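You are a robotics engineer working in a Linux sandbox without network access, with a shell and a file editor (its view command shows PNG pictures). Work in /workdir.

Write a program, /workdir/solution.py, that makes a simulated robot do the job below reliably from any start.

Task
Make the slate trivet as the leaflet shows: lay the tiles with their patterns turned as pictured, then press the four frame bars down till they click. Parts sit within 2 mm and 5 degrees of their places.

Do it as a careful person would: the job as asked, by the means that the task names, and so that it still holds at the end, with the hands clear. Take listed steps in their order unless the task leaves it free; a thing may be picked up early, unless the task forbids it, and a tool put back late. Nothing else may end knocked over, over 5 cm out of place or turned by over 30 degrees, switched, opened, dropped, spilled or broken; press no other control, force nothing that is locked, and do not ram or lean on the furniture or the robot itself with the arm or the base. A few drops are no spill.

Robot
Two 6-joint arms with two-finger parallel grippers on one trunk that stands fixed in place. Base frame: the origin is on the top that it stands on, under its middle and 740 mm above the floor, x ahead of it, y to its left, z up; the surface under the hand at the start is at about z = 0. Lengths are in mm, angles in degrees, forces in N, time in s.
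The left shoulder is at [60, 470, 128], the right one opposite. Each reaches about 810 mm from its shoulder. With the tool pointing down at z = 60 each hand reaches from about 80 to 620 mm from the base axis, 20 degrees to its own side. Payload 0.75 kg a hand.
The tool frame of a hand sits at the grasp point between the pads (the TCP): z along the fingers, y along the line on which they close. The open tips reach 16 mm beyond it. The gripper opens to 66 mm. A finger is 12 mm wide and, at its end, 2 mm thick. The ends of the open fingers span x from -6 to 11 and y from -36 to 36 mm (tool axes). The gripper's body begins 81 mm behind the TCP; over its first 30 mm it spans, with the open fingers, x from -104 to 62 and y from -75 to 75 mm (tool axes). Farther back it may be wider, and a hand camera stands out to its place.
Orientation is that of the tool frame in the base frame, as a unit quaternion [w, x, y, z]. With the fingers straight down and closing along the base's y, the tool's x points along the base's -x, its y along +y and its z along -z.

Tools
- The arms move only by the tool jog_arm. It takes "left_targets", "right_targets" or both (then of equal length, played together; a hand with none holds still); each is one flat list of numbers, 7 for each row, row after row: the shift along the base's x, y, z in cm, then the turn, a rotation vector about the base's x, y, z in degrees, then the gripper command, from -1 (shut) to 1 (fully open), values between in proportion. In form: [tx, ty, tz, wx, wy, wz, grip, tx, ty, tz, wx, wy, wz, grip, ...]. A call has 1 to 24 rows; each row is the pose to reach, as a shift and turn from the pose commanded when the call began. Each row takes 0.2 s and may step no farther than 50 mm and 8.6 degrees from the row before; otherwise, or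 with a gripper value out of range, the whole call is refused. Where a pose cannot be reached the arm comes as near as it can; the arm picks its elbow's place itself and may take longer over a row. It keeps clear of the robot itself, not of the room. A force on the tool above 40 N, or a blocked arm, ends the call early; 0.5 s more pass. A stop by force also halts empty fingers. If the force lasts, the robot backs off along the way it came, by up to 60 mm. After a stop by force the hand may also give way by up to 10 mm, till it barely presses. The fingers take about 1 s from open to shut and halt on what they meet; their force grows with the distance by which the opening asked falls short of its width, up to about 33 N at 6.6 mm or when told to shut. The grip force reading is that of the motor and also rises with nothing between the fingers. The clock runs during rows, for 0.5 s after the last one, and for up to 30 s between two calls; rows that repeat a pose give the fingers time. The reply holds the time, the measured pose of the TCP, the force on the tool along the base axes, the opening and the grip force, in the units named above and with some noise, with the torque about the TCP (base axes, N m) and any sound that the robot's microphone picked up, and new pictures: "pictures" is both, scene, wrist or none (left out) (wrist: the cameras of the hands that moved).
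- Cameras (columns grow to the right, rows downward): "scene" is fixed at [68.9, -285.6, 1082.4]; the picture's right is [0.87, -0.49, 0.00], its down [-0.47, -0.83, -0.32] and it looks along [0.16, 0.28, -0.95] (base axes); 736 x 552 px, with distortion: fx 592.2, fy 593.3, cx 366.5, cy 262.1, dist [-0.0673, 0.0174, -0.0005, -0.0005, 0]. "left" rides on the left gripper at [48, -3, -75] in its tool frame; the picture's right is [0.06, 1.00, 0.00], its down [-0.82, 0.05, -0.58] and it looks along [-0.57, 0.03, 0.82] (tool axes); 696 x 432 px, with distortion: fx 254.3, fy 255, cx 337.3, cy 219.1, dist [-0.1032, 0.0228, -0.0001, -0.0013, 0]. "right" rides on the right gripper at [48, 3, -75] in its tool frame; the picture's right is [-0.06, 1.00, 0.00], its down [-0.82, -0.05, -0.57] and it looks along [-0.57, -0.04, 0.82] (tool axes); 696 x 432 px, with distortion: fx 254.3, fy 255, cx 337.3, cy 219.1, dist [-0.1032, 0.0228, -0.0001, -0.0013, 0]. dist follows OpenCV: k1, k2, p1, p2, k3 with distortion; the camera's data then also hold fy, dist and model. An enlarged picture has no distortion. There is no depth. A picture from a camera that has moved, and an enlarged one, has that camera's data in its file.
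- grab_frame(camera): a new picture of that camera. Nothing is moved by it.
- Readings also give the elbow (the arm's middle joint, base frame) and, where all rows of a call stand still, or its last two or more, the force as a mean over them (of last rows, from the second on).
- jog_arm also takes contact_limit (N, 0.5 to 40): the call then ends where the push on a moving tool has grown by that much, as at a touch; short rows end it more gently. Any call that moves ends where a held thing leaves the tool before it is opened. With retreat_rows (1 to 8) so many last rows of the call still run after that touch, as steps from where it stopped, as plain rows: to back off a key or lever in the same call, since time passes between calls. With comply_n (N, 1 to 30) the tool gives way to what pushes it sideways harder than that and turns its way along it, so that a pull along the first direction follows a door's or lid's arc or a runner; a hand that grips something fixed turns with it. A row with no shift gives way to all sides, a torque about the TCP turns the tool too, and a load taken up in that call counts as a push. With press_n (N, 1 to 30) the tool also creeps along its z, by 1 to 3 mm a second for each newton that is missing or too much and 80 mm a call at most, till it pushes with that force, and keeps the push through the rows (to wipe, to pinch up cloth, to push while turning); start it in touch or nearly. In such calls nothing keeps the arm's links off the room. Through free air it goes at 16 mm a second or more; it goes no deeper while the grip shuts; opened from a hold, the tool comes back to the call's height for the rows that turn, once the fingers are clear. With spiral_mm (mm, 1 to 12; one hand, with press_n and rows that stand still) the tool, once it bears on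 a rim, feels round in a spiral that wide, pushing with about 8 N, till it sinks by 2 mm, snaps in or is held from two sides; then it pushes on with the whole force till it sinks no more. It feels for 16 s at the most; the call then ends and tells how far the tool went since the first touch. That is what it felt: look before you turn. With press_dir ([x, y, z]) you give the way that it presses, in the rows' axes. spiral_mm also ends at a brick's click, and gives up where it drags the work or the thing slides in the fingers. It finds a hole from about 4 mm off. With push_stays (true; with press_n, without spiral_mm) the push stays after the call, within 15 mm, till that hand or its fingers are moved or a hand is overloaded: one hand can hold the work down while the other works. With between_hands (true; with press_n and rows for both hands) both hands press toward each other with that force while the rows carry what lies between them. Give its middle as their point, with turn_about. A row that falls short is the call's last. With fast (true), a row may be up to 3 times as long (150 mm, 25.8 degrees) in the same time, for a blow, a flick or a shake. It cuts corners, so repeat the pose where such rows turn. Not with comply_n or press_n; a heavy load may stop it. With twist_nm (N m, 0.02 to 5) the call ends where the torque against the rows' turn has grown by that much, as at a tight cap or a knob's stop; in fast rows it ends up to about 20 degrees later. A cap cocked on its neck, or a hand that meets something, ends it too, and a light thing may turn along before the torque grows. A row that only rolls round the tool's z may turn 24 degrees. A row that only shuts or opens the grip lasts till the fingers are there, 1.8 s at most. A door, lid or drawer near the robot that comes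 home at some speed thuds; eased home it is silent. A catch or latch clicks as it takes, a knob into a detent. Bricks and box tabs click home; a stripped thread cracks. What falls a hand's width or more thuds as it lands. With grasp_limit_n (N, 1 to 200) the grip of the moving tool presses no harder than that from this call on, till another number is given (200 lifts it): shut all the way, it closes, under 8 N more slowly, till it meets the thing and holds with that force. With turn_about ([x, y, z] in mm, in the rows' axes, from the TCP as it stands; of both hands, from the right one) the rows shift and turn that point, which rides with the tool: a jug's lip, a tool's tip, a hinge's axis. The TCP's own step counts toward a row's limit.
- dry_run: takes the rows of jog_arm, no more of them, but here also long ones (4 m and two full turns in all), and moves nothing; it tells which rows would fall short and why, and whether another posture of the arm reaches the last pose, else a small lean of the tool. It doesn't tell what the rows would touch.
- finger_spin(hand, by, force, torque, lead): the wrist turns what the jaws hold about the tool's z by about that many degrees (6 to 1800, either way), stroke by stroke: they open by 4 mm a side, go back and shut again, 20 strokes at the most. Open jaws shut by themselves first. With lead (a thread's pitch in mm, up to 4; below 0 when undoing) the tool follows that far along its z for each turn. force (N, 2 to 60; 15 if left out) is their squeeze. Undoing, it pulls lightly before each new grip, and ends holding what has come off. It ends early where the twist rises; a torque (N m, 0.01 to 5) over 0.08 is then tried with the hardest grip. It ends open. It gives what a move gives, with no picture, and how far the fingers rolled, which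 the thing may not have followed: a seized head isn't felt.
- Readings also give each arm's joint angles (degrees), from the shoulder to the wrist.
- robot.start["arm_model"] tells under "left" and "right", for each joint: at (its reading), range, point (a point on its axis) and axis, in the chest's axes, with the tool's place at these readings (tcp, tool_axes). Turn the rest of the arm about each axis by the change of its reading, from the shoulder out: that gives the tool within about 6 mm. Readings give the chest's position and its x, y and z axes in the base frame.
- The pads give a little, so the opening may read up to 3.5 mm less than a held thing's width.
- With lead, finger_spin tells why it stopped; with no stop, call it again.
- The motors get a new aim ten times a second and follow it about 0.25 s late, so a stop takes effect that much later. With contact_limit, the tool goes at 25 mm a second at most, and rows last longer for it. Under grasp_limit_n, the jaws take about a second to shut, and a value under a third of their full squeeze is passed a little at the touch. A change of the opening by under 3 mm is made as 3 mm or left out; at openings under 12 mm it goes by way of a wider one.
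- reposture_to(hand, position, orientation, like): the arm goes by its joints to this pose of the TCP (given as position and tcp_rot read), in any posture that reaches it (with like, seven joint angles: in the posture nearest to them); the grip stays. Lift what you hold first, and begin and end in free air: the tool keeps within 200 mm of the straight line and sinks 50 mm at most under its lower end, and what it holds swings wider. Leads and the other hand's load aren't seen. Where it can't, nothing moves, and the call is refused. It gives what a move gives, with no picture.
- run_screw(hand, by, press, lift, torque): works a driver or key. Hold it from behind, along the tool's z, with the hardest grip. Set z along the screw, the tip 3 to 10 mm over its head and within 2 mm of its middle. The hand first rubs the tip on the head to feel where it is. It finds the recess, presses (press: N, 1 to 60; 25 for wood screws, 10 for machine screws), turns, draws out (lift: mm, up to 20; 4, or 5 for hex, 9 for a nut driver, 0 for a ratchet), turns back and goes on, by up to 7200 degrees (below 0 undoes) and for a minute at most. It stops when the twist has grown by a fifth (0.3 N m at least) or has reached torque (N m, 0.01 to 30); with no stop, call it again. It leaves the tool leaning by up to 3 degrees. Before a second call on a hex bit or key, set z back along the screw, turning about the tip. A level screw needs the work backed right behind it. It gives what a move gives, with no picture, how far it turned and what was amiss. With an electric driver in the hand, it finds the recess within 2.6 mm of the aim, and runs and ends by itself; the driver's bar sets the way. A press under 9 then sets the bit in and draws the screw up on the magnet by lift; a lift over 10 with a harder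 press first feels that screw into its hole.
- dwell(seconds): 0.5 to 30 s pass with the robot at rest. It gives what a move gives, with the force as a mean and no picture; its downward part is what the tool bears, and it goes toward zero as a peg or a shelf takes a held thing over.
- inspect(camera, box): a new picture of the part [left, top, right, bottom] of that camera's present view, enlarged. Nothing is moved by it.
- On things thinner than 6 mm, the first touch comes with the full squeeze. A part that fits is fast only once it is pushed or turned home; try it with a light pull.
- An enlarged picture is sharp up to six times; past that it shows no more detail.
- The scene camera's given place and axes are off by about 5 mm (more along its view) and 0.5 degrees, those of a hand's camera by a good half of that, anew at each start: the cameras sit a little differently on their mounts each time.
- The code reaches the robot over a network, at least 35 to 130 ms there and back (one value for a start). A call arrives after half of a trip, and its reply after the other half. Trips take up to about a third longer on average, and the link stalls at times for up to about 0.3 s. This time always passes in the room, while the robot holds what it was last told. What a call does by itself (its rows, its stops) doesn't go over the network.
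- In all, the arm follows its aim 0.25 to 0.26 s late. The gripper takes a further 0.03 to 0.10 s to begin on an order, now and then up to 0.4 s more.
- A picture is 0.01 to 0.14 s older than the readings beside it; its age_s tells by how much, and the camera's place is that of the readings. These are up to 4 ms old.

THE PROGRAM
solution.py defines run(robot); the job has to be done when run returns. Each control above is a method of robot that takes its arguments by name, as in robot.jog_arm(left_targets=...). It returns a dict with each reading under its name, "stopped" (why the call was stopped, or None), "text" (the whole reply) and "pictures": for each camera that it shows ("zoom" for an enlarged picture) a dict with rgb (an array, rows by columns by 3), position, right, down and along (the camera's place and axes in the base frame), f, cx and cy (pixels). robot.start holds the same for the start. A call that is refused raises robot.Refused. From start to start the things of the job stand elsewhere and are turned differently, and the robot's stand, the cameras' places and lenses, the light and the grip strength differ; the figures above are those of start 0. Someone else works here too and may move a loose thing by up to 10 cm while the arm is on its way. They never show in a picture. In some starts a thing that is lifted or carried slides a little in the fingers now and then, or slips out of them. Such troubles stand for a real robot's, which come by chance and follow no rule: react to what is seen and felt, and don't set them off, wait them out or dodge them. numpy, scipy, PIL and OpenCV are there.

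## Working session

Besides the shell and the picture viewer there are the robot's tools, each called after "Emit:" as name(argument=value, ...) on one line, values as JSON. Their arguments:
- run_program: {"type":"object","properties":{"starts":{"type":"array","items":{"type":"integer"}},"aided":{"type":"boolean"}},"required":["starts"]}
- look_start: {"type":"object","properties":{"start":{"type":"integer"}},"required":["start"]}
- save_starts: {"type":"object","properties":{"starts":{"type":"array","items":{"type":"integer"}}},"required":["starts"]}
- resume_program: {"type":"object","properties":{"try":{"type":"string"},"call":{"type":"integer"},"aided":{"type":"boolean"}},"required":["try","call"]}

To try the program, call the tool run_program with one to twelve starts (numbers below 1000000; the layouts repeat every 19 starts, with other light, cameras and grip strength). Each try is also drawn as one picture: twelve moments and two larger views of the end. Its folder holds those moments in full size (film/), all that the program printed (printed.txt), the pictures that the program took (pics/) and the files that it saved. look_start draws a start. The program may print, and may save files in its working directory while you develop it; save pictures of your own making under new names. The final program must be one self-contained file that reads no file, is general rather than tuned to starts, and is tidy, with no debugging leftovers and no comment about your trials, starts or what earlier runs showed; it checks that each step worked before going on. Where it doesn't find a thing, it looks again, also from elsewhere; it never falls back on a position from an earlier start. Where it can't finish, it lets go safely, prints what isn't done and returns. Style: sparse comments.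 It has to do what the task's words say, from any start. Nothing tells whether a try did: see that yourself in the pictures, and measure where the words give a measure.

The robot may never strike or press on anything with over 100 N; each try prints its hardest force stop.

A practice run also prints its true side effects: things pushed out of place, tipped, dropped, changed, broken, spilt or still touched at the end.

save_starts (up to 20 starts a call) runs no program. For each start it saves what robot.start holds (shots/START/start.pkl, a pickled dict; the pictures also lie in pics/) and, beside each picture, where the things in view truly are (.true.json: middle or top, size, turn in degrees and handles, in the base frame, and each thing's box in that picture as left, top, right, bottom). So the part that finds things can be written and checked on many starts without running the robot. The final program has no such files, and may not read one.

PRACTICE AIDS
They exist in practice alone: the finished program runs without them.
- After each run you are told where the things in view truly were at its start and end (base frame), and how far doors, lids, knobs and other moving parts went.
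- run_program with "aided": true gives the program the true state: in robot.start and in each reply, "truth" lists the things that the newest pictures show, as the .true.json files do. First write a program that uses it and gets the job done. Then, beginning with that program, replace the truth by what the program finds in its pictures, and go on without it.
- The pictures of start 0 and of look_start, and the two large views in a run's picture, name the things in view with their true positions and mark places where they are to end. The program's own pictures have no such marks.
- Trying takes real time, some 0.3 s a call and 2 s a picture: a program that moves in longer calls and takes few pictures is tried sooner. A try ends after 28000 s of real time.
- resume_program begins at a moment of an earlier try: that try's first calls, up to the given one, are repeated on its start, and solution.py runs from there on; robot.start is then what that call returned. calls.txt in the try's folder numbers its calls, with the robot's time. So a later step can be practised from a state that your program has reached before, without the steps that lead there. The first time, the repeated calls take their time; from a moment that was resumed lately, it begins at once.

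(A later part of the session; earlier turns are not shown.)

View /workdir/tmp/m0.png

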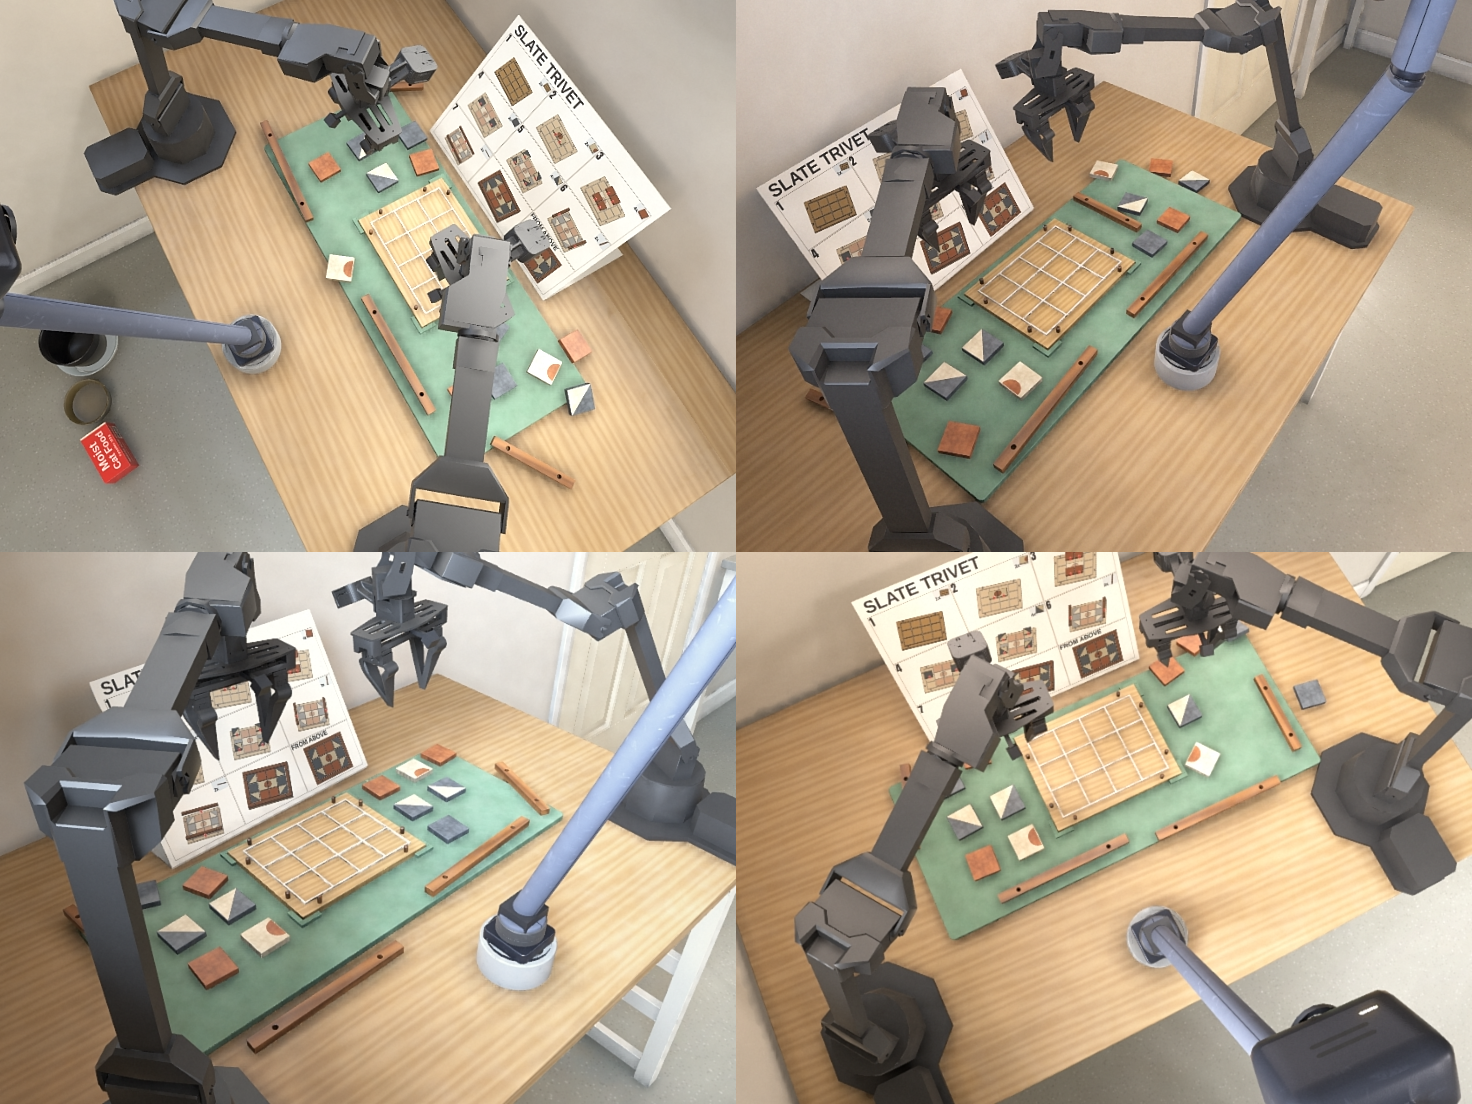

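View /workdir/runs/002_start1/pics/000_scene.png

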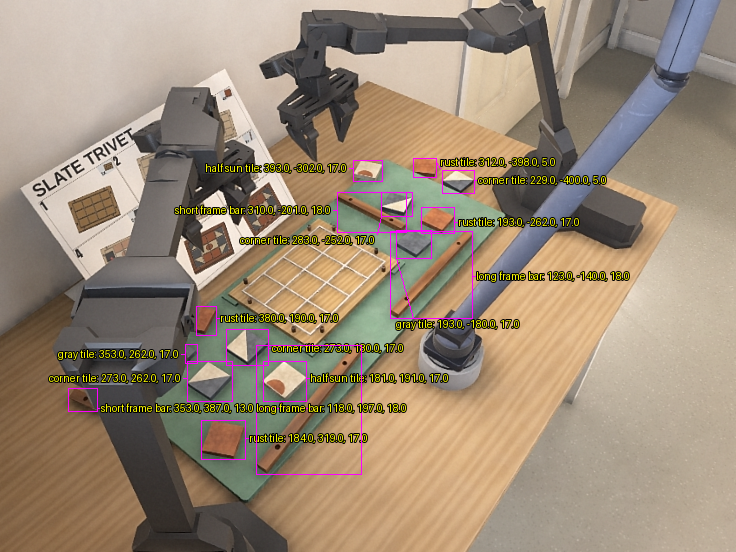

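View /workdir/tmp/m1.png

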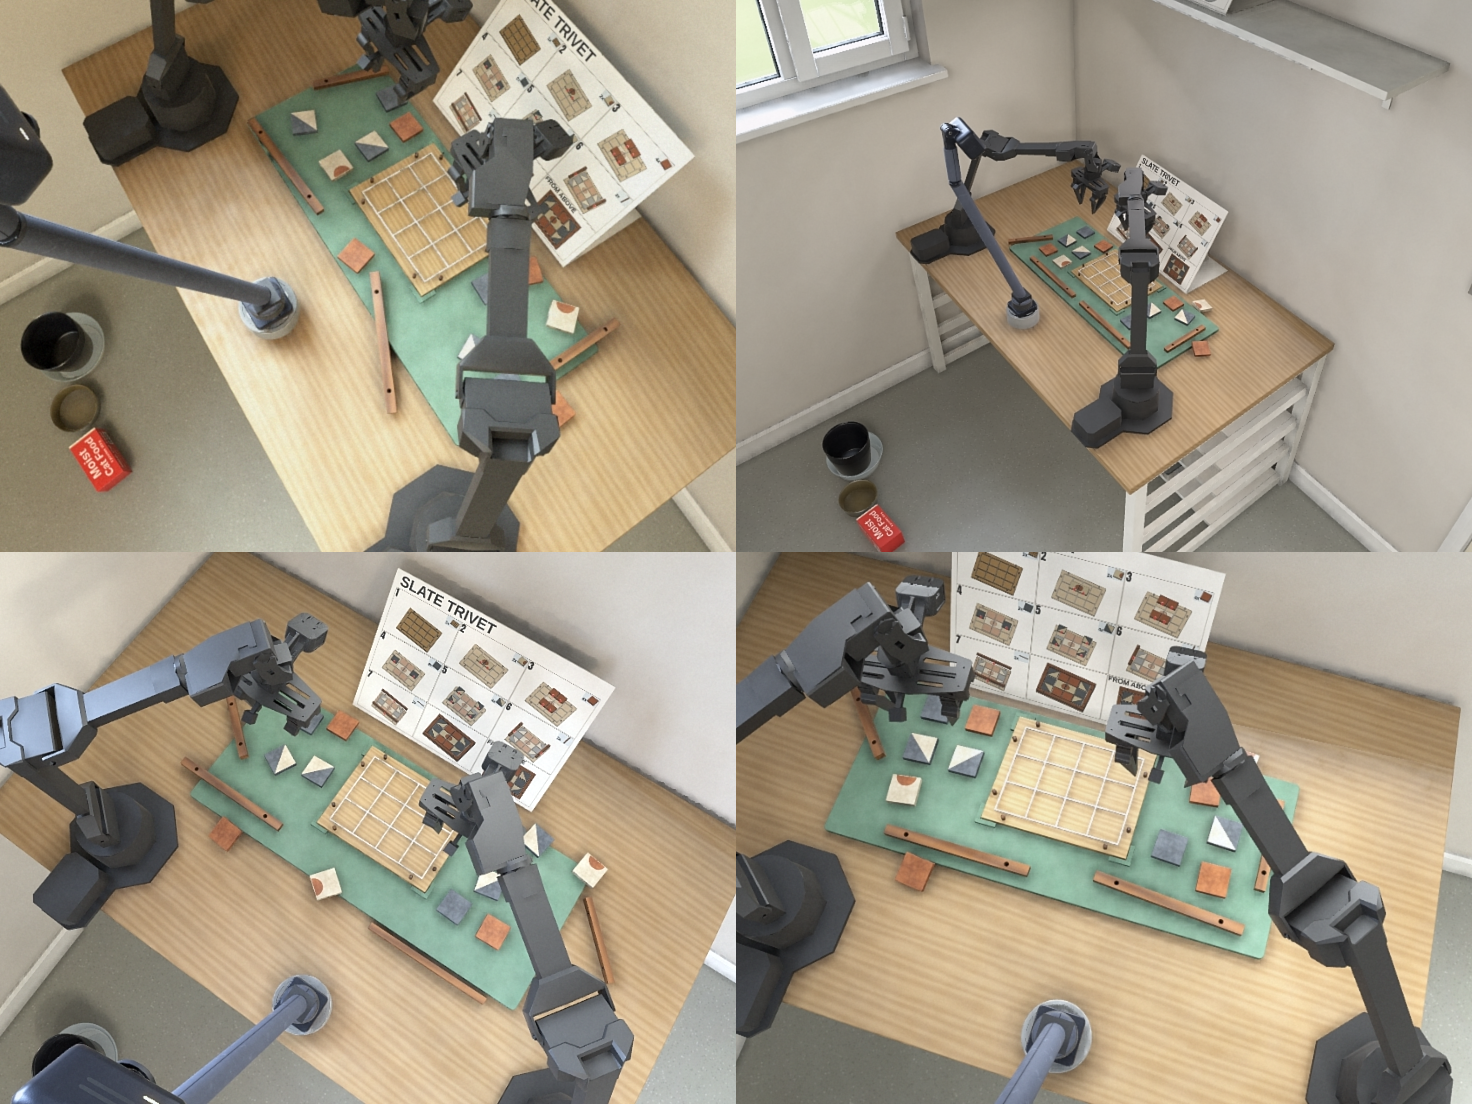

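View /workdir/tmp/m2.png

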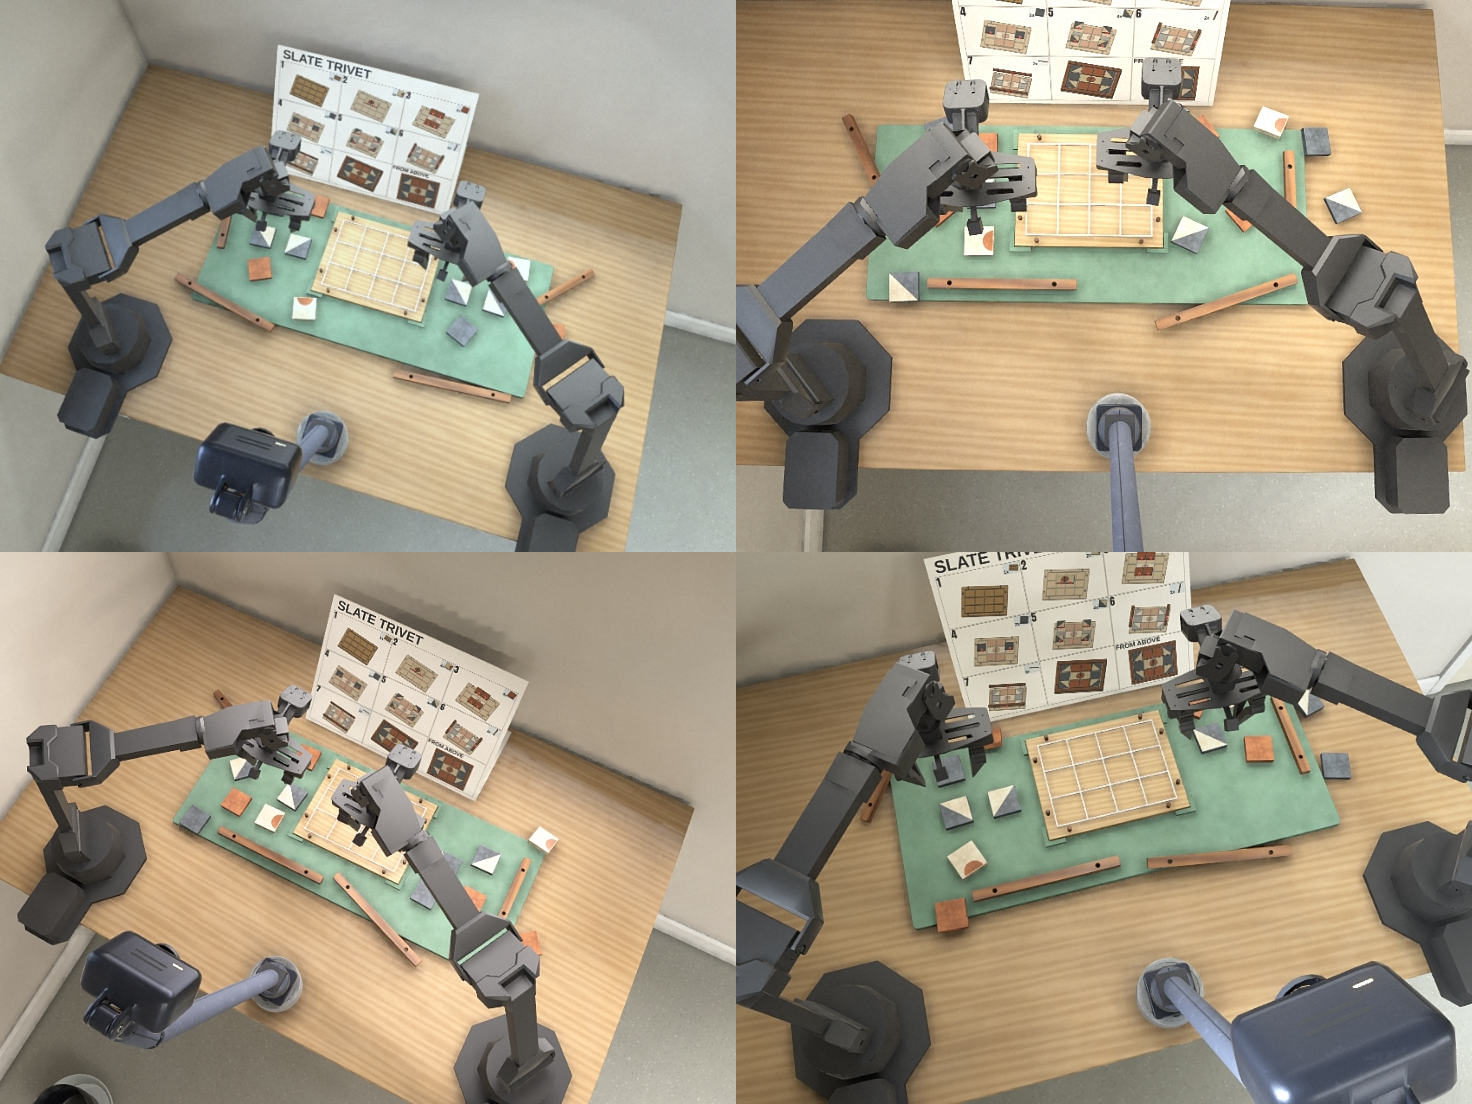

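View /workdir/tmp/m3.png

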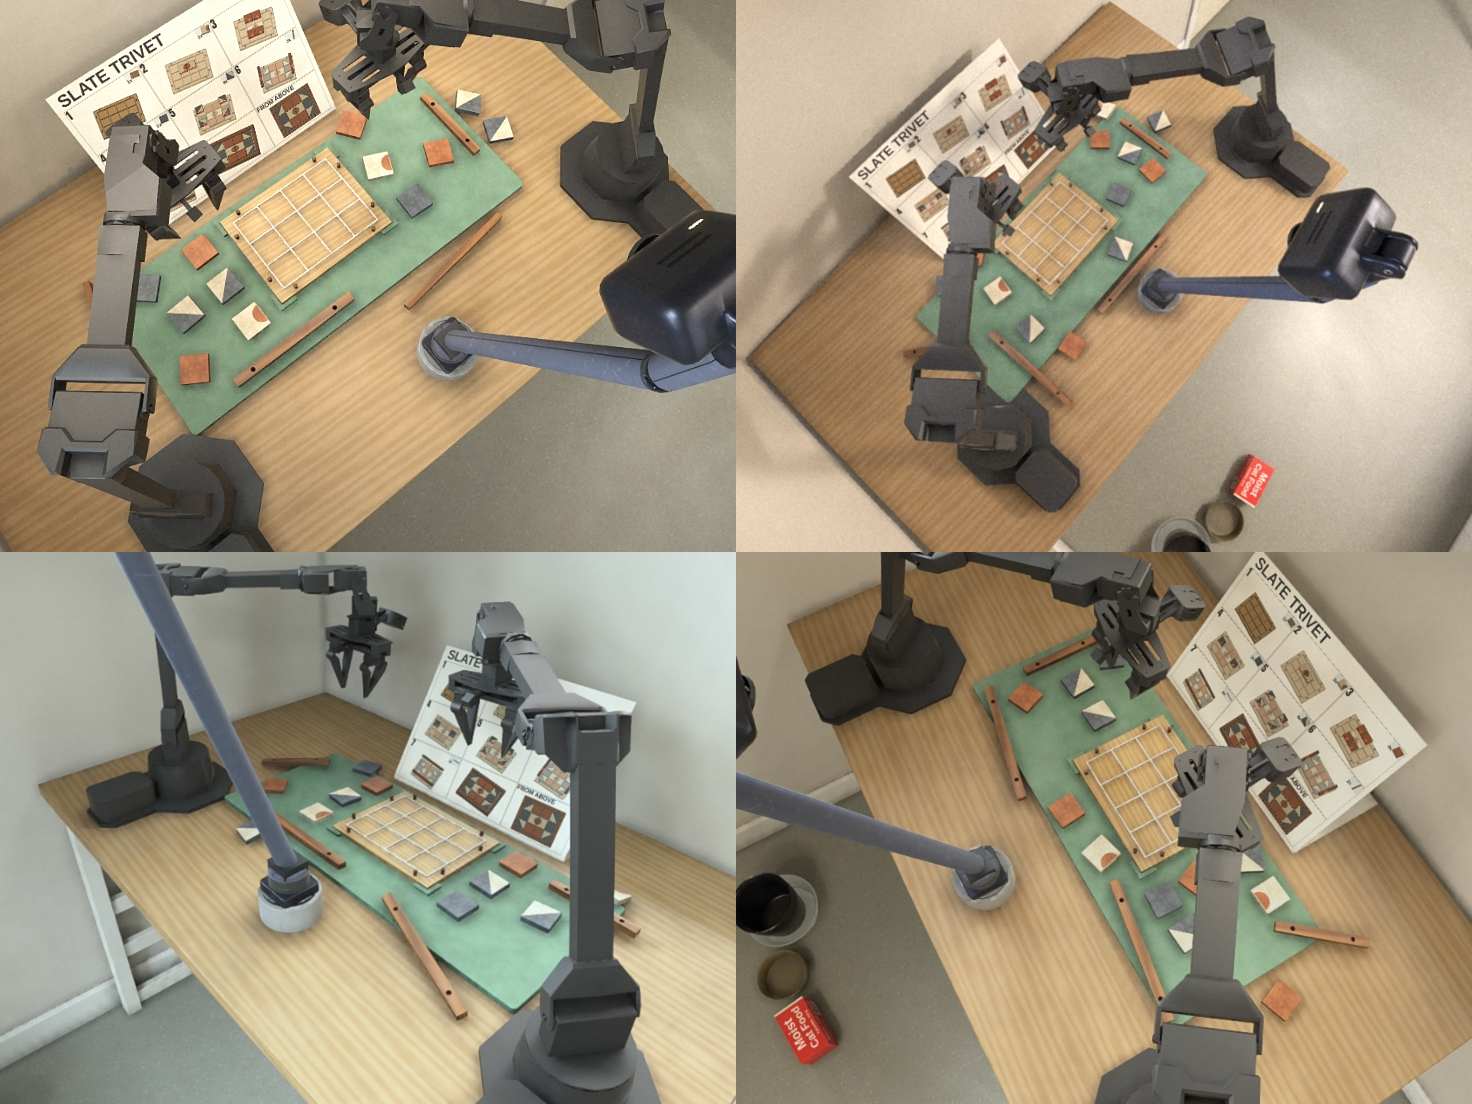

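View /workdir/tmp/m4.png

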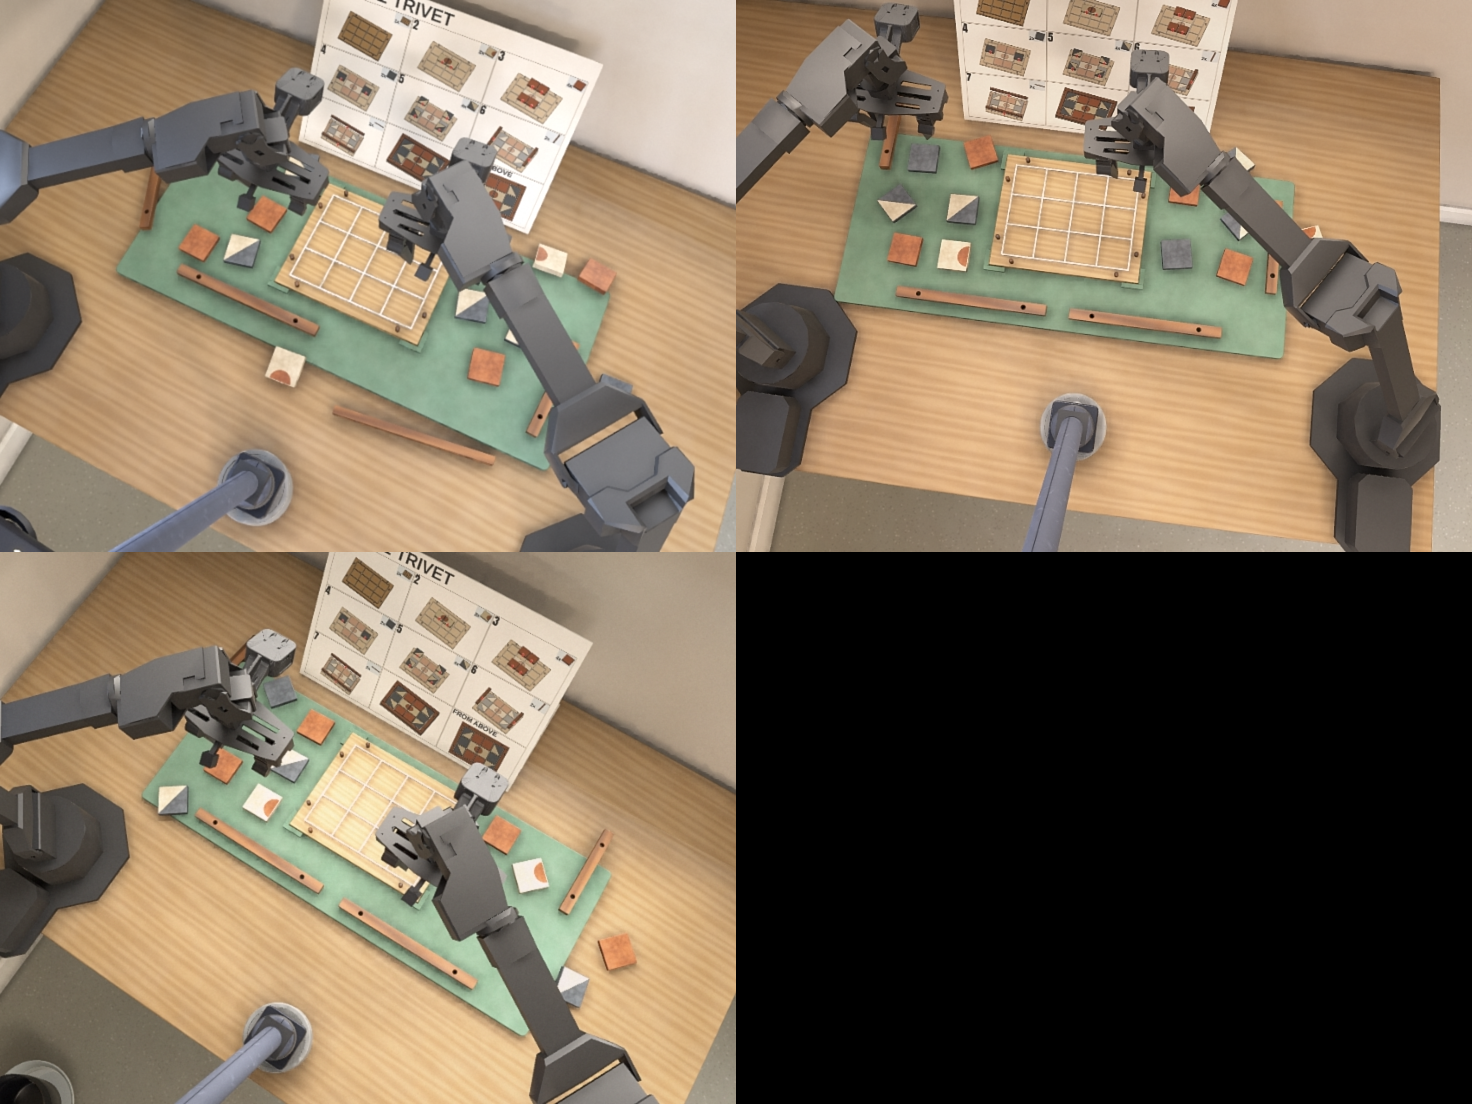

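```bash
cd /workdir; cat > tmp/lt.py <<'E'
import json,pickle,numpy as np
for i in range(19):
    T={}
    for c in ('scene','left','right'):
        for t in json.load(open(f'shots/{i}/pics/000_{c}.true.json'))['things']:
            T[(t['name'],tuple(t['centre']))]=t
    s=pickle.load(open(f'shots/{i}/start.pkl','rb'))
    p=s['pictures']['scene']
    print('==',i,len(T),'cam',p['position'],round(p['f']),p['rgb'].shape, 'wr',s['pictures']['left']['rgb'].shape,s['pictures']['left']['f'], s['arm_model']['left']['point'][1], s['chest position'])
    for k in sorted(T):
        t=T[k]
        if t['tilt'] or 'bar' in t['name'] or 'tile' not in t['name']: print('   ',t['name'],t['centre'],t['yaw'],t['tilt'],t['foot_top_z'], [k for k in t if k not in('name','centre','size','yaw','tilt','foot_top_z','box')] or '')
E
python3 tmp/lt.py
```

```text
== 0 16 cam [  68.9 -285.6 1082.4] 592 (552, 736, 3) wr (432, 696, 3) 254.3 [60.0, 470.0, 0.0] [0.1, 0.0, 127.8]
    corner tile [467.0, -371.0, 15.0] 74.0 21 [0.0, 30.0] 
    long frame bar [212.0, 289.0, 18.0] -94.0 0 [12.0, 24.0] 
    long frame bar [223.0, -140.0, 18.0] -90.0 0 [12.0, 24.0] 
    rust tile [516.0, -288.0, 11.0] -1.0 16 [0.0, 23.0] 
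    short frame bar [333.0, -419.0, 13.0] 32.0 6 [0.0, 26.0] 
    short frame bar [487.0, 363.0, 18.0] -116.0 0 [12.0, 24.0] 
== 1 16 cam [-246.1  545.9  841.2] 628 (552, 736, 3) wr (432, 696, 3) 254.3 [60.0, 470.0, 0.0] [-0.1, -0.1, 128.0]
    long frame bar [118.0, 197.0, 18.0] 95.0 0 [12.0, 24.0] 
    long frame bar [123.0, -140.0, 18.0] -90.0 0 [12.0, 24.0] 
    short frame bar [310.0, -201.0, 18.0] -90.0 0 [12.0, 24.0] 
    short frame bar [353.0, 387.0, 13.0] 106.0 14 [0.0, 26.0] 
== 2 16 cam [-349.5  582.   713.8] 713 (552, 736, 3) wr (432, 696, 3) 254.3 [60.0, 470.0, 0.0] [0.0, -0.0, 127.9]
    long frame bar [118.0, 220.0, 6.0] 90.0 0 [0.0, 12.0] 
    long frame bar [166.0, -120.0, 18.0] 93.0 0 [12.0, 24.0] 
    short frame bar [239.0, -313.0, 18.0] -110.0 0 [12.0, 24.0] 
    short frame bar [392.0, 402.0, 18.0] -84.0 0 [12.0, 24.0] 
== 3 16 cam [   5.2   99.9 1058.8] 610 (552, 736, 3) wr (432, 696, 3) 254.3 [60.0, 470.0, 0.0] [0.2, -0.1, 128.0]
    corner tile [448.0, -393.0, 16.0] 4.0 28 [0.0, 33.0] 
    long frame bar [151.0, -200.0, 18.0] -91.0 0 [12.0, 24.0] 
    long frame bar [173.0, 90.0, 18.0] -90.0 0 [12.0, 24.0] 
    rust tile [457.0, -316.0, 13.0] -161.0 17 [0.0, 27.0] 
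    short frame bar [262.0, -385.0, 18.0] 88.0 0 [12.0, 24.0] 
    short frame bar [392.0, 289.0, 18.0] 75.0 0 [12.0, 24.0] 
== 4 16 cam [  -3.6 -323.3 1023.7] 603 (552, 736, 3) wr (432, 696, 3) 254.3 [60.0, 470.0, 0.0] [-0.2, -0.2, 128.1]
    long frame bar [137.0, -151.0, 17.0] 65.0 10 [0.0, 33.0] 
    long frame bar [161.0, 233.0, 18.0] -86.0 0 [12.0, 24.0] 
    short frame bar [372.0, 337.0, 18.0] -108.0 0 [12.0, 24.0] 
    short frame bar [420.0, -341.0, 18.0] -90.0 0 [12.0, 24.0] 
== 5 16 cam [ -800.2 -1397.9  1565.2] 713 (552, 736, 3) wr (432, 696, 3) 254.3 [60.0, 470.0, 0.0] [0.1, -0.0, 128.0]
    half sun tile [471.0, -309.0, 11.0] 169.0 13 [0.0, 22.0] 
    long frame bar [173.0, -190.0, 18.0] -90.0 0 [12.0, 24.0] 
    long frame bar [173.0, 90.0, 18.0] -90.0 0 [12.0, 24.0] 
    rust tile [339.0, -440.0, 12.0] -29.0 12 [0.0, 23.0] 
    short frame bar [226.0, 296.0, 18.0] 62.0 0 [12.0, 24.0] 
    short frame bar [325.0, -385.0, 18.0] -90.0 0 [12.0, 24.0] 
== 6 16 cam [  39.3 -109.2 1131.2] 617 (552, 736, 3) wr (432, 696, 3) 254.3 [60.0, 470.0, 0.0] [0.1, 0.1, 128.0]
    long frame bar [181.0, -141.0, 8.0] -90.0 90 [0.0, 17.0] 
    long frame bar [242.0, 344.0, 18.0] 89.0 0 [12.0, 24.0] 
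    rust tile [172.0, 305.0, 11.0] -95.0 16 [0.0, 23.0] 
    short frame bar [365.0, 425.0, 16.0] -39.0 9 [0.0, 33.0] 
    short frame bar [389.0, -382.0, 8.0] 133.0 90 [0.0, 17.0] 
== 7 16 cam [ -33.8  -70.3 1052.3] 682 (552, 736, 3) wr (432, 696, 3) 254.3 [60.0, 470.0, 0.0] [0.0, 0.1, 128.2]
    half sun tile [507.0, -161.0, 13.0] -7.0 19 [0.0, 27.0] 
    long frame bar [223.0, 240.0, 18.0] -90.0 0 [12.0, 24.0] 
    long frame bar [237.0, -103.0, 18.0] -94.0 0 [12.0, 24.0] 
    rust tile [172.0, 293.0, 11.0] 174.0 15 [0.0, 23.0] 
    short frame bar [375.0, -235.0, 18.0] -90.0 0 [12.0, 24.0] 
    short frame bar [394.0, 469.0, 17.0] 133.0 11 [0.0, 35.0] 
== 8 16 cam [-145.1 -142.9 1450.9] 713 (552, 736, 3) wr (432, 696, 3) 254.3 [60.0, 470.0, 0.0] [-0.0, -0.1, 128.1]
    long frame bar [178.0, -217.0, 6.0] -86.0 0 [0.0, 12.0] 
    long frame bar [206.0, 289.0, 18.0] -101.0 0 [12.0, 24.0] 
    short frame bar [397.0, 354.0, 18.0] -81.0 0 [12.0, 24.0] 
    short frame bar [451.0, -394.0, 14.0] 46.0 8 [0.0, 28.0] 
== 9 16 cam [  92.    37.8 1118.5] 676 (552, 736, 3) wr (432, 696, 3) 254.3 [60.0, 470.0, 0.0] [-0.0, -0.0, 128.0]
    gray tile [474.0, -336.0, 12.0] -174.0 15 [0.0, 23.0] 
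    half sun tile [505.0, -258.0, 14.0] -114.0 18 [0.0, 28.0] 
    long frame bar [198.0, -175.0, 18.0] 109.0 0 [12.0, 24.0] 
    long frame bar [223.0, 190.0, 18.0] -90.0 0 [12.0, 24.0] 
    short frame bar [375.0, -285.0, 18.0] -90.0 0 [12.0, 24.0] 
    short frame bar [441.0, 432.0, 15.0] 120.0 11 [0.0, 30.0] 
== 10 16 cam [-113.7 -251.4 1407.8] 713 (552, 736, 3) wr (432, 696, 3) 254.3 [60.0, 470.0, 0.0] [-0.2, 0.0, 127.9]
    half sun tile [509.0, -349.0, 13.0] -102.0 18 [0.0, 26.0] 
    long frame bar [203.0, -114.0, 18.0] 69.0 0 [12.0, 24.0] 
    long frame bar [223.0, 140.0, 18.0] -90.0 0 [12.0, 24.0] 
    short frame bar [375.0, -335.0, 18.0] -90.0 0 [12.0, 24.0] 
    short frame bar [475.0, 377.0, 16.0] 155.0 8 [0.0, 33.0] 
== 11 16 cam [ -83.7  127.4 1060.3] 671 (552, 736, 3) wr (432, 696, 3) 254.3 [60.0, 470.0, 0.0] [0.1, -0.1, 128.1]
    corner tile [432.0, -391.0, 11.0] 18.0 13 [0.0, 23.0] 
    long frame bar [190.0, -144.0, 16.0] -98.0 24 [0.0, 32.0] 
    long frame bar [223.0, 140.0, 18.0] -90.0 0 [12.0, 24.0] 
    rust tile [498.0, 184.0, 16.0] 176.0 28 [0.0, 32.0] 
    short frame bar [375.0, -335.0, 18.0] -90.0 0 [12.0, 24.0] 
    short frame bar [466.0, 374.0, 16.0] 55.0 12 [0.0, 32.0] 
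== 12 16 cam [ -75.8  235.3 1070.6] 631 (552, 736, 3) wr (432, 696, 3) 254.3 [60.0, 470.0, 0.0] [0.1, 0.2, 128.1]
    corner tile [341.0, -347.0, 11.0] -46.0 11 [0.0, 22.0] 
    long frame bar [114.0, -115.0, 8.0] -84.0 90 [0.0, 17.0] 
    long frame bar [173.0, 190.0, 18.0] -90.0 0 [12.0, 24.0] 
    short frame bar [325.0, -285.0, 18.0] -90.0 0 [12.0, 24.0] 
    short frame bar [407.0, 438.0, 8.0] 77.0 90 [0.0, 17.0] 
== 13 16 cam [ -38.8  240.9 1099.7] 474 (552, 736, 3) wr (432, 696, 3) 254.3 [60.0, 470.0, 0.0] [-0.2, -0.0, 127.9]
    half sun tile [410.0, -280.0, 13.0] 10.0 17 [0.0, 25.0] 
    long frame bar [76.0, 4.0, 6.0] -90.0 0 [0.0, 12.0] 
    long frame bar [112.0, 323.0, 18.0] 0.0 0 [12.0, 24.0] 
    rust tile [73.0, 224.0, 11.0] -172.0 15 [0.0, 23.0] 
    short frame bar [275.0, -285.0, 18.0] -90.0 0 [12.0, 24.0] 
    short frame bar [303.0, 433.0, 16.0] 140.0 8 [0.0, 31.0] 
== 14 16 cam [-401.4 -624.5  653.1] 614 (552, 736, 3) wr (432, 696, 3) 254.3 [60.0, 470.0, 0.0] [-0.0, 0.0, 128.1]
    corner tile [72.0, 221.0, 11.0] 170.0 14 [0.0, 23.0] 
    half sun tile [410.0, -329.0, 12.0] -4.0 18 [0.0, 25.0] 
    long frame bar [80.0, -207.0, 15.0] -109.0 11 [0.0, 30.0] 
    long frame bar [123.0, 140.0, 18.0] -90.0 0 [12.0, 24.0] 
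    short frame bar [292.0, 382.0, 16.0] -143.0 8 [0.0, 31.0] 
    short frame bar [348.0, -328.0, 18.0] -1.0 0 [12.0, 24.0] 
== 15 16 cam [  16.2 -362.4 1066.2] 648 (552, 736, 3) wr (432, 696, 3) 254.3 [60.0, 470.0, 0.0] [0.0, 0.0, 127.9]
    long frame bar [146.0, 218.0, 18.0] 79.0 0 [12.0, 24.0] 
    long frame bar [168.0, -231.0, 18.0] 81.0 0 [12.0, 24.0] 
    short frame bar [325.0, 335.0, 18.0] -90.0 0 [12.0, 24.0] 
    short frame bar [439.0, -360.0, 18.0] -130.0 0 [12.0, 24.0] 
== 16 16 cam [ -19.5 -180.8 1051.3] 713 (552, 736, 3) wr (432, 696, 3) 254.3 [60.0, 470.0, 0.0] [-0.2, -0.0, 128.2]
    half sun tile [174.0, 44.0, 11.0] -176.0 15 [0.0, 23.0] 
    half sun tile [505.0, -257.0, 14.0] 94.0 21 [0.0, 27.0] 
    long frame bar [162.0, -169.0, 8.0] -83.0 90 [0.0, 17.0] 
    long frame bar [241.0, 146.0, 18.0] -90.0 0 [12.0, 24.0] 
    rust tile [511.0, -335.0, 12.0] 169.0 17 [0.0, 25.0] 
    short frame bar [311.0, -330.0, 18.0] -94.0 0 [12.0, 24.0] 
    short frame bar [349.0, 385.0, 14.0] -66.0 12 [0.0, 28.0] 
== 17 16 cam [   1.6  -44.6 1101.7] 690 (552, 736, 3) wr (432, 696, 3) 254.3 [60.0, 470.0, 0.0] [-0.1, -0.0, 127.8]
    corner tile [462.0, -211.0, 13.0] -133.0 14 [0.0, 26.0] 
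    half sun tile [342.0, -345.0, 11.0] 24.0 12 [0.0, 22.0] 
    long frame bar [173.0, -90.0, 18.0] -90.0 0 [12.0, 24.0] 
    long frame bar [173.0, 190.0, 18.0] -90.0 0 [12.0, 24.0] 
    short frame bar [325.0, -285.0, 18.0] -90.0 0 [12.0, 24.0] 
    short frame bar [451.0, 376.0, 17.0] 94.0 8 [0.0, 34.0] 
== 18 16 cam [  78.5 -120.8 1117.1] 713 (552, 736, 3) wr (432, 696, 3) 254.3 [60.0, 470.0, 0.0] [-0.1, 0.1, 127.9]
    corner tile [299.0, -339.0, 11.0] 9.0 16 [0.0, 23.0] 
    long frame bar [223.0, -90.0, 18.0] -90.0 0 [12.0, 24.0] 
    long frame bar [223.0, 190.0, 18.0] -90.0 0 [12.0, 24.0] 
    short frame bar [470.0, 429.0, 10.0] 83.0 40 [0.0, 20.0] 
    short frame bar [472.0, -276.0, 18.0] -91.0 0 [12.0, 24.0] 
```

```bash
cd /workdir; cat > solution.py <<'E'
import numpy as np, pickle
from PIL import Image
def run(robot):
    s=robot.start
    print(s['truth'])
    rowsL=[];rowsR=[]
    for i in range(1,8):
        rowsL+= [0,3.5*i,0.5*i,0,0,0,1]
        rowsR+= [0,-3.5*i,1*i,0,0,0,1]
    r=robot.jog_arm(left_targets=rowsL,right_targets=rowsR,pictures='both')
    print(r['text'])
    print({k:v for k,v in r.items() if k not in('pictures','text')})
    for box in ([210,0,490,210],[360,90,470,170],[290,90,400,170],[230,140,430,330],[230,230,330,305],[330,240,430,315]):
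        z=robot.inspect(camera='scene',box=box)
        print(z['text']); print({k:(v if k!='rgb' else v.shape) for k,v in z['pictures']['zoom'].items()})
E
```

```text
(no output)
```

Emit:
run_program(starts=[7], aided=true)

```text
start 7: the program ran to its end; ended at 3 s after 7 calls; force stops 0; side effects: none; picture: runs/003_start7/film.png
truly, at the start (base frame, mm): corner tile middle [373.0, 280.0, 17.0], turned 2.0 degrees; rust tile middle [172.0, 293.0, 11.0], turned 174.0 degrees; rust tile middle [293.0, -162.0, 17.0], turned -88.0 degrees; corner tile middle [346.0, -303.0, 5.0], turned 10.0 degrees; gray tile middle [453.0, 362.0, 17.0], turned -87.0 degrees; half sun tile middle [507.0, -161.0, 13.0], turned -7.0 degrees; half sun tile middle [295.0, 360.0, 17.0], turned 8.0 degrees; gray tile middle [325.0, -83.0, 17.0], turned -3.0 degrees; corner tile middle [373.0, -162.0, 17.0], turned 88.0 degrees; rust tile middle [453.0, 280.0, 17.0], turned -88.0 degrees; rust tile middle [436.0, -115.0, 17.0], turned -174.0 degrees; corner tile middle [373.0, 362.0, 17.0], turned -86.0 degrees; long frame bar middle [223.0, 240.0, 18.0], turned -90.0 degrees; long frame bar middle [237.0, -103.0, 18.0], turned -94.0 degrees; short frame bar middle [394.0, 469.0, 17.0], turned 133.0 degrees; short frame bar middle [375.0, -235.0, 18.0], turned -90.0 degrees
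truly, at the end (base frame, mm): corner tile middle [373.0, 280.0, 17.0], turned 2.0 degrees; rust tile middle [172.0, 293.0, 11.0], turned 174.0 degrees; rust tile middle [293.0, -162.0, 17.0], turned -88.0 degrees; corner tile middle [346.0, -303.0, 5.0], turned 10.0 degrees; gray tile middle [453.0, 362.0, 17.0], turned -87.0 degrees; half sun tile middle [507.0, -161.0, 13.0], turned -7.0 degrees; half sun tile middle [295.0, 360.0, 17.0], turned 8.0 degrees; gray tile middle [325.0, -83.0, 17.0], turned -3.0 degrees; corner tile middle [373.0, -162.0, 17.0], turned 88.0 degrees; rust tile middle [453.0, 280.0, 17.0], turned -88.0 degrees; rust tile middle [436.0, -115.0, 17.0], turned -174.0 degrees; corner tile middle [373.0, 362.0, 17.0], turned -86.0 degrees; long frame bar middle [223.0, 240.0, 18.0], turned -90.0 degrees; long frame bar middle [237.0, -103.0, 18.0], turned -94.0 degrees; short frame bar middle [394.0, 469.0, 17.0], turned 133.0 degrees; short frame bar middle [375.0, -235.0, 18.0], turned -90.0 degrees
': [373.0, 362.0, 17.0], 'size': [48.0, 48.0, 10.0], 'yaw': -86.0, 'tilt': 0, 'foot_top_z': [12.0, 22.0]}, {'name': 'long frame bar', 'centre': [223.0, 240.0, 18.0], 'size': [243.0, 17.0, 12.0], 'yaw': -90.0, 'tilt': 0, 'foot_top_z': [12.0, 24.0]}, {'name': 'long frame bar', 'centre': [237.0, -103.0, 18.0], 'size': [243.0, 17.0, 12.0], 'yaw': -94.0, 'tilt': 0, 'foot_top_z': [12.0, 24.0]}, {'name': 'short frame bar', 'centre': [394.0, 469.0, 17.0], 'size': [17.0, 157.0, 12.0], 'yaw': 133.0, 'tilt': 11, 'foot_top_z': [0.0, 35.0]}, {'name': 'short frame bar', 'centre': [375.0, -235.0, 18.0], 'size': [17.0, 157.0, 12.0], 'yaw': -90.0, 'tilt': 0, 'foot_top_z': [12.0, 24.0]}]}
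2.59 times; it has an f, cx and cy of its own
{'position': array([ -33.8,  -70.3, 1052.3]), 'right': array([ 0.2875, -0.9578,  0.    ]), 'down': array([-0.8946, -0.2686, -0.357 ]), 'along': array([ 0.3419,  0.1027, -0.9341]), 'f': 1764.7, 'cx': 411.1, 'cy': 684.9, 'age_s': 0.095, 'rgb': (550, 736, 3)}
6.66 times; it has an f, cx and cy of its own
{'position': array([ -33.8,  -70.3, 1052.3]), 'right': array([ 0.2875, -0.9578,  0.    ]), 'down': array([-0.8946, -0.2686, -0.357 ]), 'along': array([ 0.3419,  0.1027, -0.9341]), 'f': 4540.1, 'cx': 43.0, 'cy': 1156.1, 'age_s': 0.072, 'rgb': (550, 736, 3)}
6.66 times; it has an f, cx and cy of its own
{'position': array([ -33.8,  -70.3, 1052.3]), 'right': array([ 0.2875, -0.9578,  0.    ]), 'down': array([-0.8946, -0.2686, -0.357 ]), 'along': array([ 0.3419,  0.1027, -0.9341]), 'f': 4543.7, 'cx': 511.7, 'cy': 1156.1, 'age_s': 0.048, 'rgb': (550, 736, 3)}
2.89 times; it has an f, cx and cy of its own
{'position': array([ -33.8,  -70.3, 1052.3]), 'right': array([ 0.2875, -0.9578,  0.    ]), 'down': array([-0.8946, -0.2686, -0.357 ]), 'along': array([ 0.3419,  0.1027, -0.9341]), 'f': 1971.8, 'cx': 473.9, 'cy': 353.7, 'age_s': 0.044, 'rgb': (550, 736, 3)}
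7.34 times; it has an f, cx and cy of its own
{'position': array([ -33.8,  -70.3, 1052.3]), 'right': array([ 0.2875, -0.9578,  0.    ]), 'down': array([-0.8946, -0.2686, -0.357 ]), 'along': array([ 0.3419,  0.1027, -0.9341]), 'f': 5004.0, 'cx': 1004.0, 'cy': 235.3, 'age_s': 0.061, 'rgb': (550, 736, 3)}
7.35 times; it has an f, cx and cy of its own
{'position': array([ -33.8,  -70.3, 1052.3]), 'right': array([ 0.2875, -0.9578,  0.    ]), 'down': array([-0.8946, -0.2686, -0.357 ]), 'along': array([ 0.3419,  0.1027, -0.9341]), 'f': 5011.4, 'cx': 268.5, 'cy': 162.1, 'age_s': 0.104, 'rgb': (550, 736, 3)}
```

```bash
cd /workdir; ls -R runs/003_start7; cat runs/003_start7/printed.txt | cut -c1-1500 | head -40; cat runs/003_start7/calls.txt
```

```text
runs/003_start7:
calls.txt
film
film.png
pics
printed.txt
solution.py

runs/003_start7/film:
00_0s.png
01_0s.png
02_0s.png
03_2s.png
04_2s.png
05_2s.png
06_2s.png
07_2s.png
08_2s.png
09_3s.png
10_3s.png
11_3s.png

runs/003_start7/pics:
000_left.json
000_left.png
000_right.json
000_right.png
000_scene.json
000_scene.png
001_left.json
001_left.png
001_right.json
001_right.png
001_scene.json
001_scene.png
002_zoom.json
002_zoom.png
003_zoom.json
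003_zoom.png
004_zoom.json
004_zoom.png
005_zoom.json
005_zoom.png
006_zoom.json
006_zoom.png
007_zoom.json
007_zoom.png
[{'name': 'corner tile', 'centre': [373.0, 280.0, 17.0], 'size': [48.0, 48.0, 10.0], 'yaw': 2.0, 'tilt': 0, 'foot_top_z': [12.0, 22.0]}, {'name': 'rust tile', 'centre': [172.0, 293.0, 11.0], 'size': [48.0, 48.0, 10.0], 'yaw': 174.0, 'tilt': 15, 'foot_top_z': [0.0, 23.0]}, {'name': 'rust tile', 'centre': [293.0, -162.0, 17.0], 'size': [48.0, 48.0, 10.0], 'yaw': -88.0, 'tilt': 0, 'foot_top_z': [12.0, 22.0]}, {'name': 'corner tile', 'centre': [346.0, -303.0, 5.0], 'size': [48.0, 48.0, 10.0], 'yaw': 10.0, 'tilt': 0, 'foot_top_z': [0.0, 10.0]}, {'name': 'gray tile', 'centre': [453.0, 362.0, 17.0], 'size': [48.0, 48.0, 10.0], 'yaw': -87.0, 'tilt': 0, 'foot_top_z': [12.0, 22.0]}, {'name': 'half sun tile', 'centre': [507.0, -161.0, 13.0], 'size': [48.0, 48.0, 10.0], 'yaw': -7.0, 'tilt': 19, 'foot_top_z': [0.0, 27.0]}, {'name': 'half sun tile', 'centre': [295.0, 360.0, 17.0], 'size': [48.0, 48.0, 10.0], 'yaw': 8.0, 'tilt': 0, 'foot_top_z': [12.0, 22.0]}, {'name': 'gray tile', 'centre': [325.0, -83.0, 17.0], 'size': [48.0, 48.0, 10.0], 'yaw': -3.0, 'tilt': 0, 'foot_top_z': [12.0, 22.0]}, {'name': 'corner tile', 'centre': [373.0, -162.0, 17.0], 'size': [48.0, 48.0, 10.0], 'yaw': 88.0, 'tilt': 0, 'foot_top_z': [12.0, 22.0]}, {'name': 'rust tile', 'centre': [453.0, 280.0, 17.0], 'size': [48.0, 48.0, 10.0], 'yaw': -88.0, 'tilt': 0, 'foot_top_z': [12.0, 22.0]}, {'name': 'rust tile', 'centre': [436.0, -115.0, 17.0], 'size': [48.0, 48.0, 10.0], 'yaw': -174.0, 'tilt': 0, 'foot_top_z': [12.0, 2
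time_s: 2.0
left_position: [321.3, 511.2, 325.1]
left_tcp_rot: [-0.005, 0.0, 1.0, -0.003]
left_force: [-1.9, -0.6, -1.1]
left_wrist_torque: [-0.03, -0.05, -0.01]
left_grip_width: 66.0
left_grasp_force: 0.2
left_joint angles: [-9.2, -14.8, 0.0, 87.0, 0.2, 108.4, -9.2]
left_elbow: [41.2, 466.9, 433.0]
right_position: [355.9, -279.8, 294.0]
right_tcp_rot: [-0.007, 0.0, 1.0, -0.003]
right_force: [3.2, 1.6, 1.0]
right_wrist_torque: [-0.01, -0.09, 0.01]
right_grip_width: 66.0
right_grasp_force: 0.0
right_joint angles: [32.7, 0.5, 0.0, 76.7, 0.1, 103.7, 32.6]
right_elbow: [111.8, -436.2, 427.0]
left joints allow a turn about the tool's z of: [160.0, -180.0]
right joints allow a turn about the tool's z of: [140.0, -200.0]
chest position: [0.0, 0.1, 128.2]
chest axes: [[1.0, 0.0, 0.0], [0.0, 1.0, 0.0], [0.0, 0.0, 1.0]]
{'stopped': None, 'time_s': 2.0, 'left_position': [321.3, 511.2, 325.1], 'left_tcp_rot': [-0.005, 0.0, 1.0, -0.003], 'left_force': [-1.9, -0.6, -1.1], 'left_wrist_torque': [-0.03, -0.05, -0.01], 'left_grip_width': 66.0, 'left_grasp_force': 0.2, 'left_joint angles': [-9.2, -14.8, 0.0, 87.0, 0.2, 108.4, -9.2], 'left_elbow': [41.2, 466.9, 433.0], 'right_position': [355.9, -279.8, 294.0], 'right_tcp_rot': [-0.007, 0.0, 1.0, -0.003], 'right_force': [3.2, 1.6, 1.0], 'right_wrist_torque': [-0.01, -0.09, 0.01], 'right_grip_width': 66.0, 'right_grasp_force': 0.0, 'right_joint angles': [32.7, 0.5, 0.0, 76.7, 0.1, 103.7, 32.6], 'right_elbow': [111.8, -436.2, 427.0], "left joints allow a turn about the tool's z of": [160.0, -180.0], "right joints allow a turn about the tool's z of": [140.0, -200.0], 'chest position': [0.0, 0.1, 128.2], 'chest axes': [[1.0, 0.0, 0.0], [0.0, 1.0, 0.0], [0.0, 0.0, 1.0]], 'truth': [{'name': 'corner tile', 'centre': [373.0, 280.0, 17.0], 'size': [48.0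, 48.0, 10.0], 'yaw': 2.0, 'tilt': 0, 'foot_top_z': [12.0, 22.0]}, {'name': 'rust tile', 'centre': [172.0, 293.0, 11.0], 'size': [48.0, 48.0, 10.0], 'yaw': 174.0, 'tilt': 15, 'foot_top_z': [0.0, 23.0]}, {'name': 'rust tile', 'centre': [293.0, -162.0, 17.0], 'size': [48.0, 48.0, 10.0], 'yaw': -88.0, 'tilt': 0, 'foot_top_z': [12.0, 22.0]}, {'name': 'corner tile', 'centre': [346.0, -303.0, 5.0], 'size': [48.0, 48.0, 10.0], 'yaw': 10.0, 'tilt': 0, 'foot_top_z': [0.0, 10.0]}, {'name': 'gray tile', 'centre': [453.0, 36
2.59 times; it has an f, cx and cy of its own
{'position': array([ -33.8,  -70.3, 1052.3]), 'right': array([ 0.2875, -0.9578,  0.    ]), 'down': array([-0.8946, -0.2686, -0.357 ]), 'along': array([ 0.3419,  0.1027, -0.9341]), 'f': 1764.7, 'cx': 411.1, 'cy': 684.9, 'age_s': 0.095, 'rgb': (550, 736, 3)}
6.66 times; it has an f, cx and cy of its own
{'position': array([ -33.8,  -70.3, 1052.3]), 'right': array([ 0.2875, -0.9578,  0.    ]), 'down': array([-0.8946, -0.2686, -0.357 ]), 'along': array([ 0.3419,  0.1027, -0.9341]), 'f': 4540.1, 'cx': 43.0, 'cy': 1156.1, 'age_s': 0.072, 'rgb': (550, 736, 3)}
6.66 times; it has an f, cx and cy of its own
{'position': array([ -33.8,  -70.3, 1052.3]), 'right': array([ 0.2875, -0.9578,  0.    ]), 'down': array([-0.8946, -0.2686, -0.357 ]), 'along': array([ 0.3419,  0.1027, -0.9341]), 'f': 4543.7, 'cx': 511.7, 'cy': 1156.1, 'age_s': 0.048, 'rgb': (550, 736, 3)}
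2.89 times; it has an f, cx and cy of its own
{'position': array([ -33.8,  -70.3, 1052.3]), 'right': array([ 0.2875, -0.9578,  0.    ]), 'down': array([-0.8946, -0.2686, -0.357 ]), 'along': array([ 0.3419,  0.1027, -0.9341]), 'f': 1971.8, 'cx': 473.9, 'cy': 353.7, 'age_s': 0.044, 'rgb': (550, 736, 3)}
7.34 times; it has an f, cx and cy of its own
{'position': array([ -33.8,  -70.3, 1052.3]), 'right': array([ 0.2875, -0.9578,  0.    ]), 'down': array([-0.8946, -0.2686, -0.357 ]), 'along': array([ 0.3419,  0.1027, -0.9341]), 'f': 5004.0, 'cx': 1004.0, 'cy': 235.3, 'age_s': 0.061, 'rgb': (550, 736, 3)}
7.35 times; it has an f, cx and cy of its own
{'position': array([ -33.8,  -70.3, 1052.3]), 'right': array([ 0.2875, -0.9578,  0.    ]), 'down': array([-0.8946, -0.2686, -0.357 ]), 'along': array([ 0.3419,  0.1027, -0.9341]), 'f': 5011.4, 'cx': 268.5, 'cy': 162.1, 'age_s': 0.104, 'rgb': (550, 736, 3)}
1 2.0 s jog_arm
2 2.2 s inspect
3 2.3 s inspect
4 2.4 s inspect
5 2.5 s inspect
6 2.7 s inspect
7 2.8 s inspect
```

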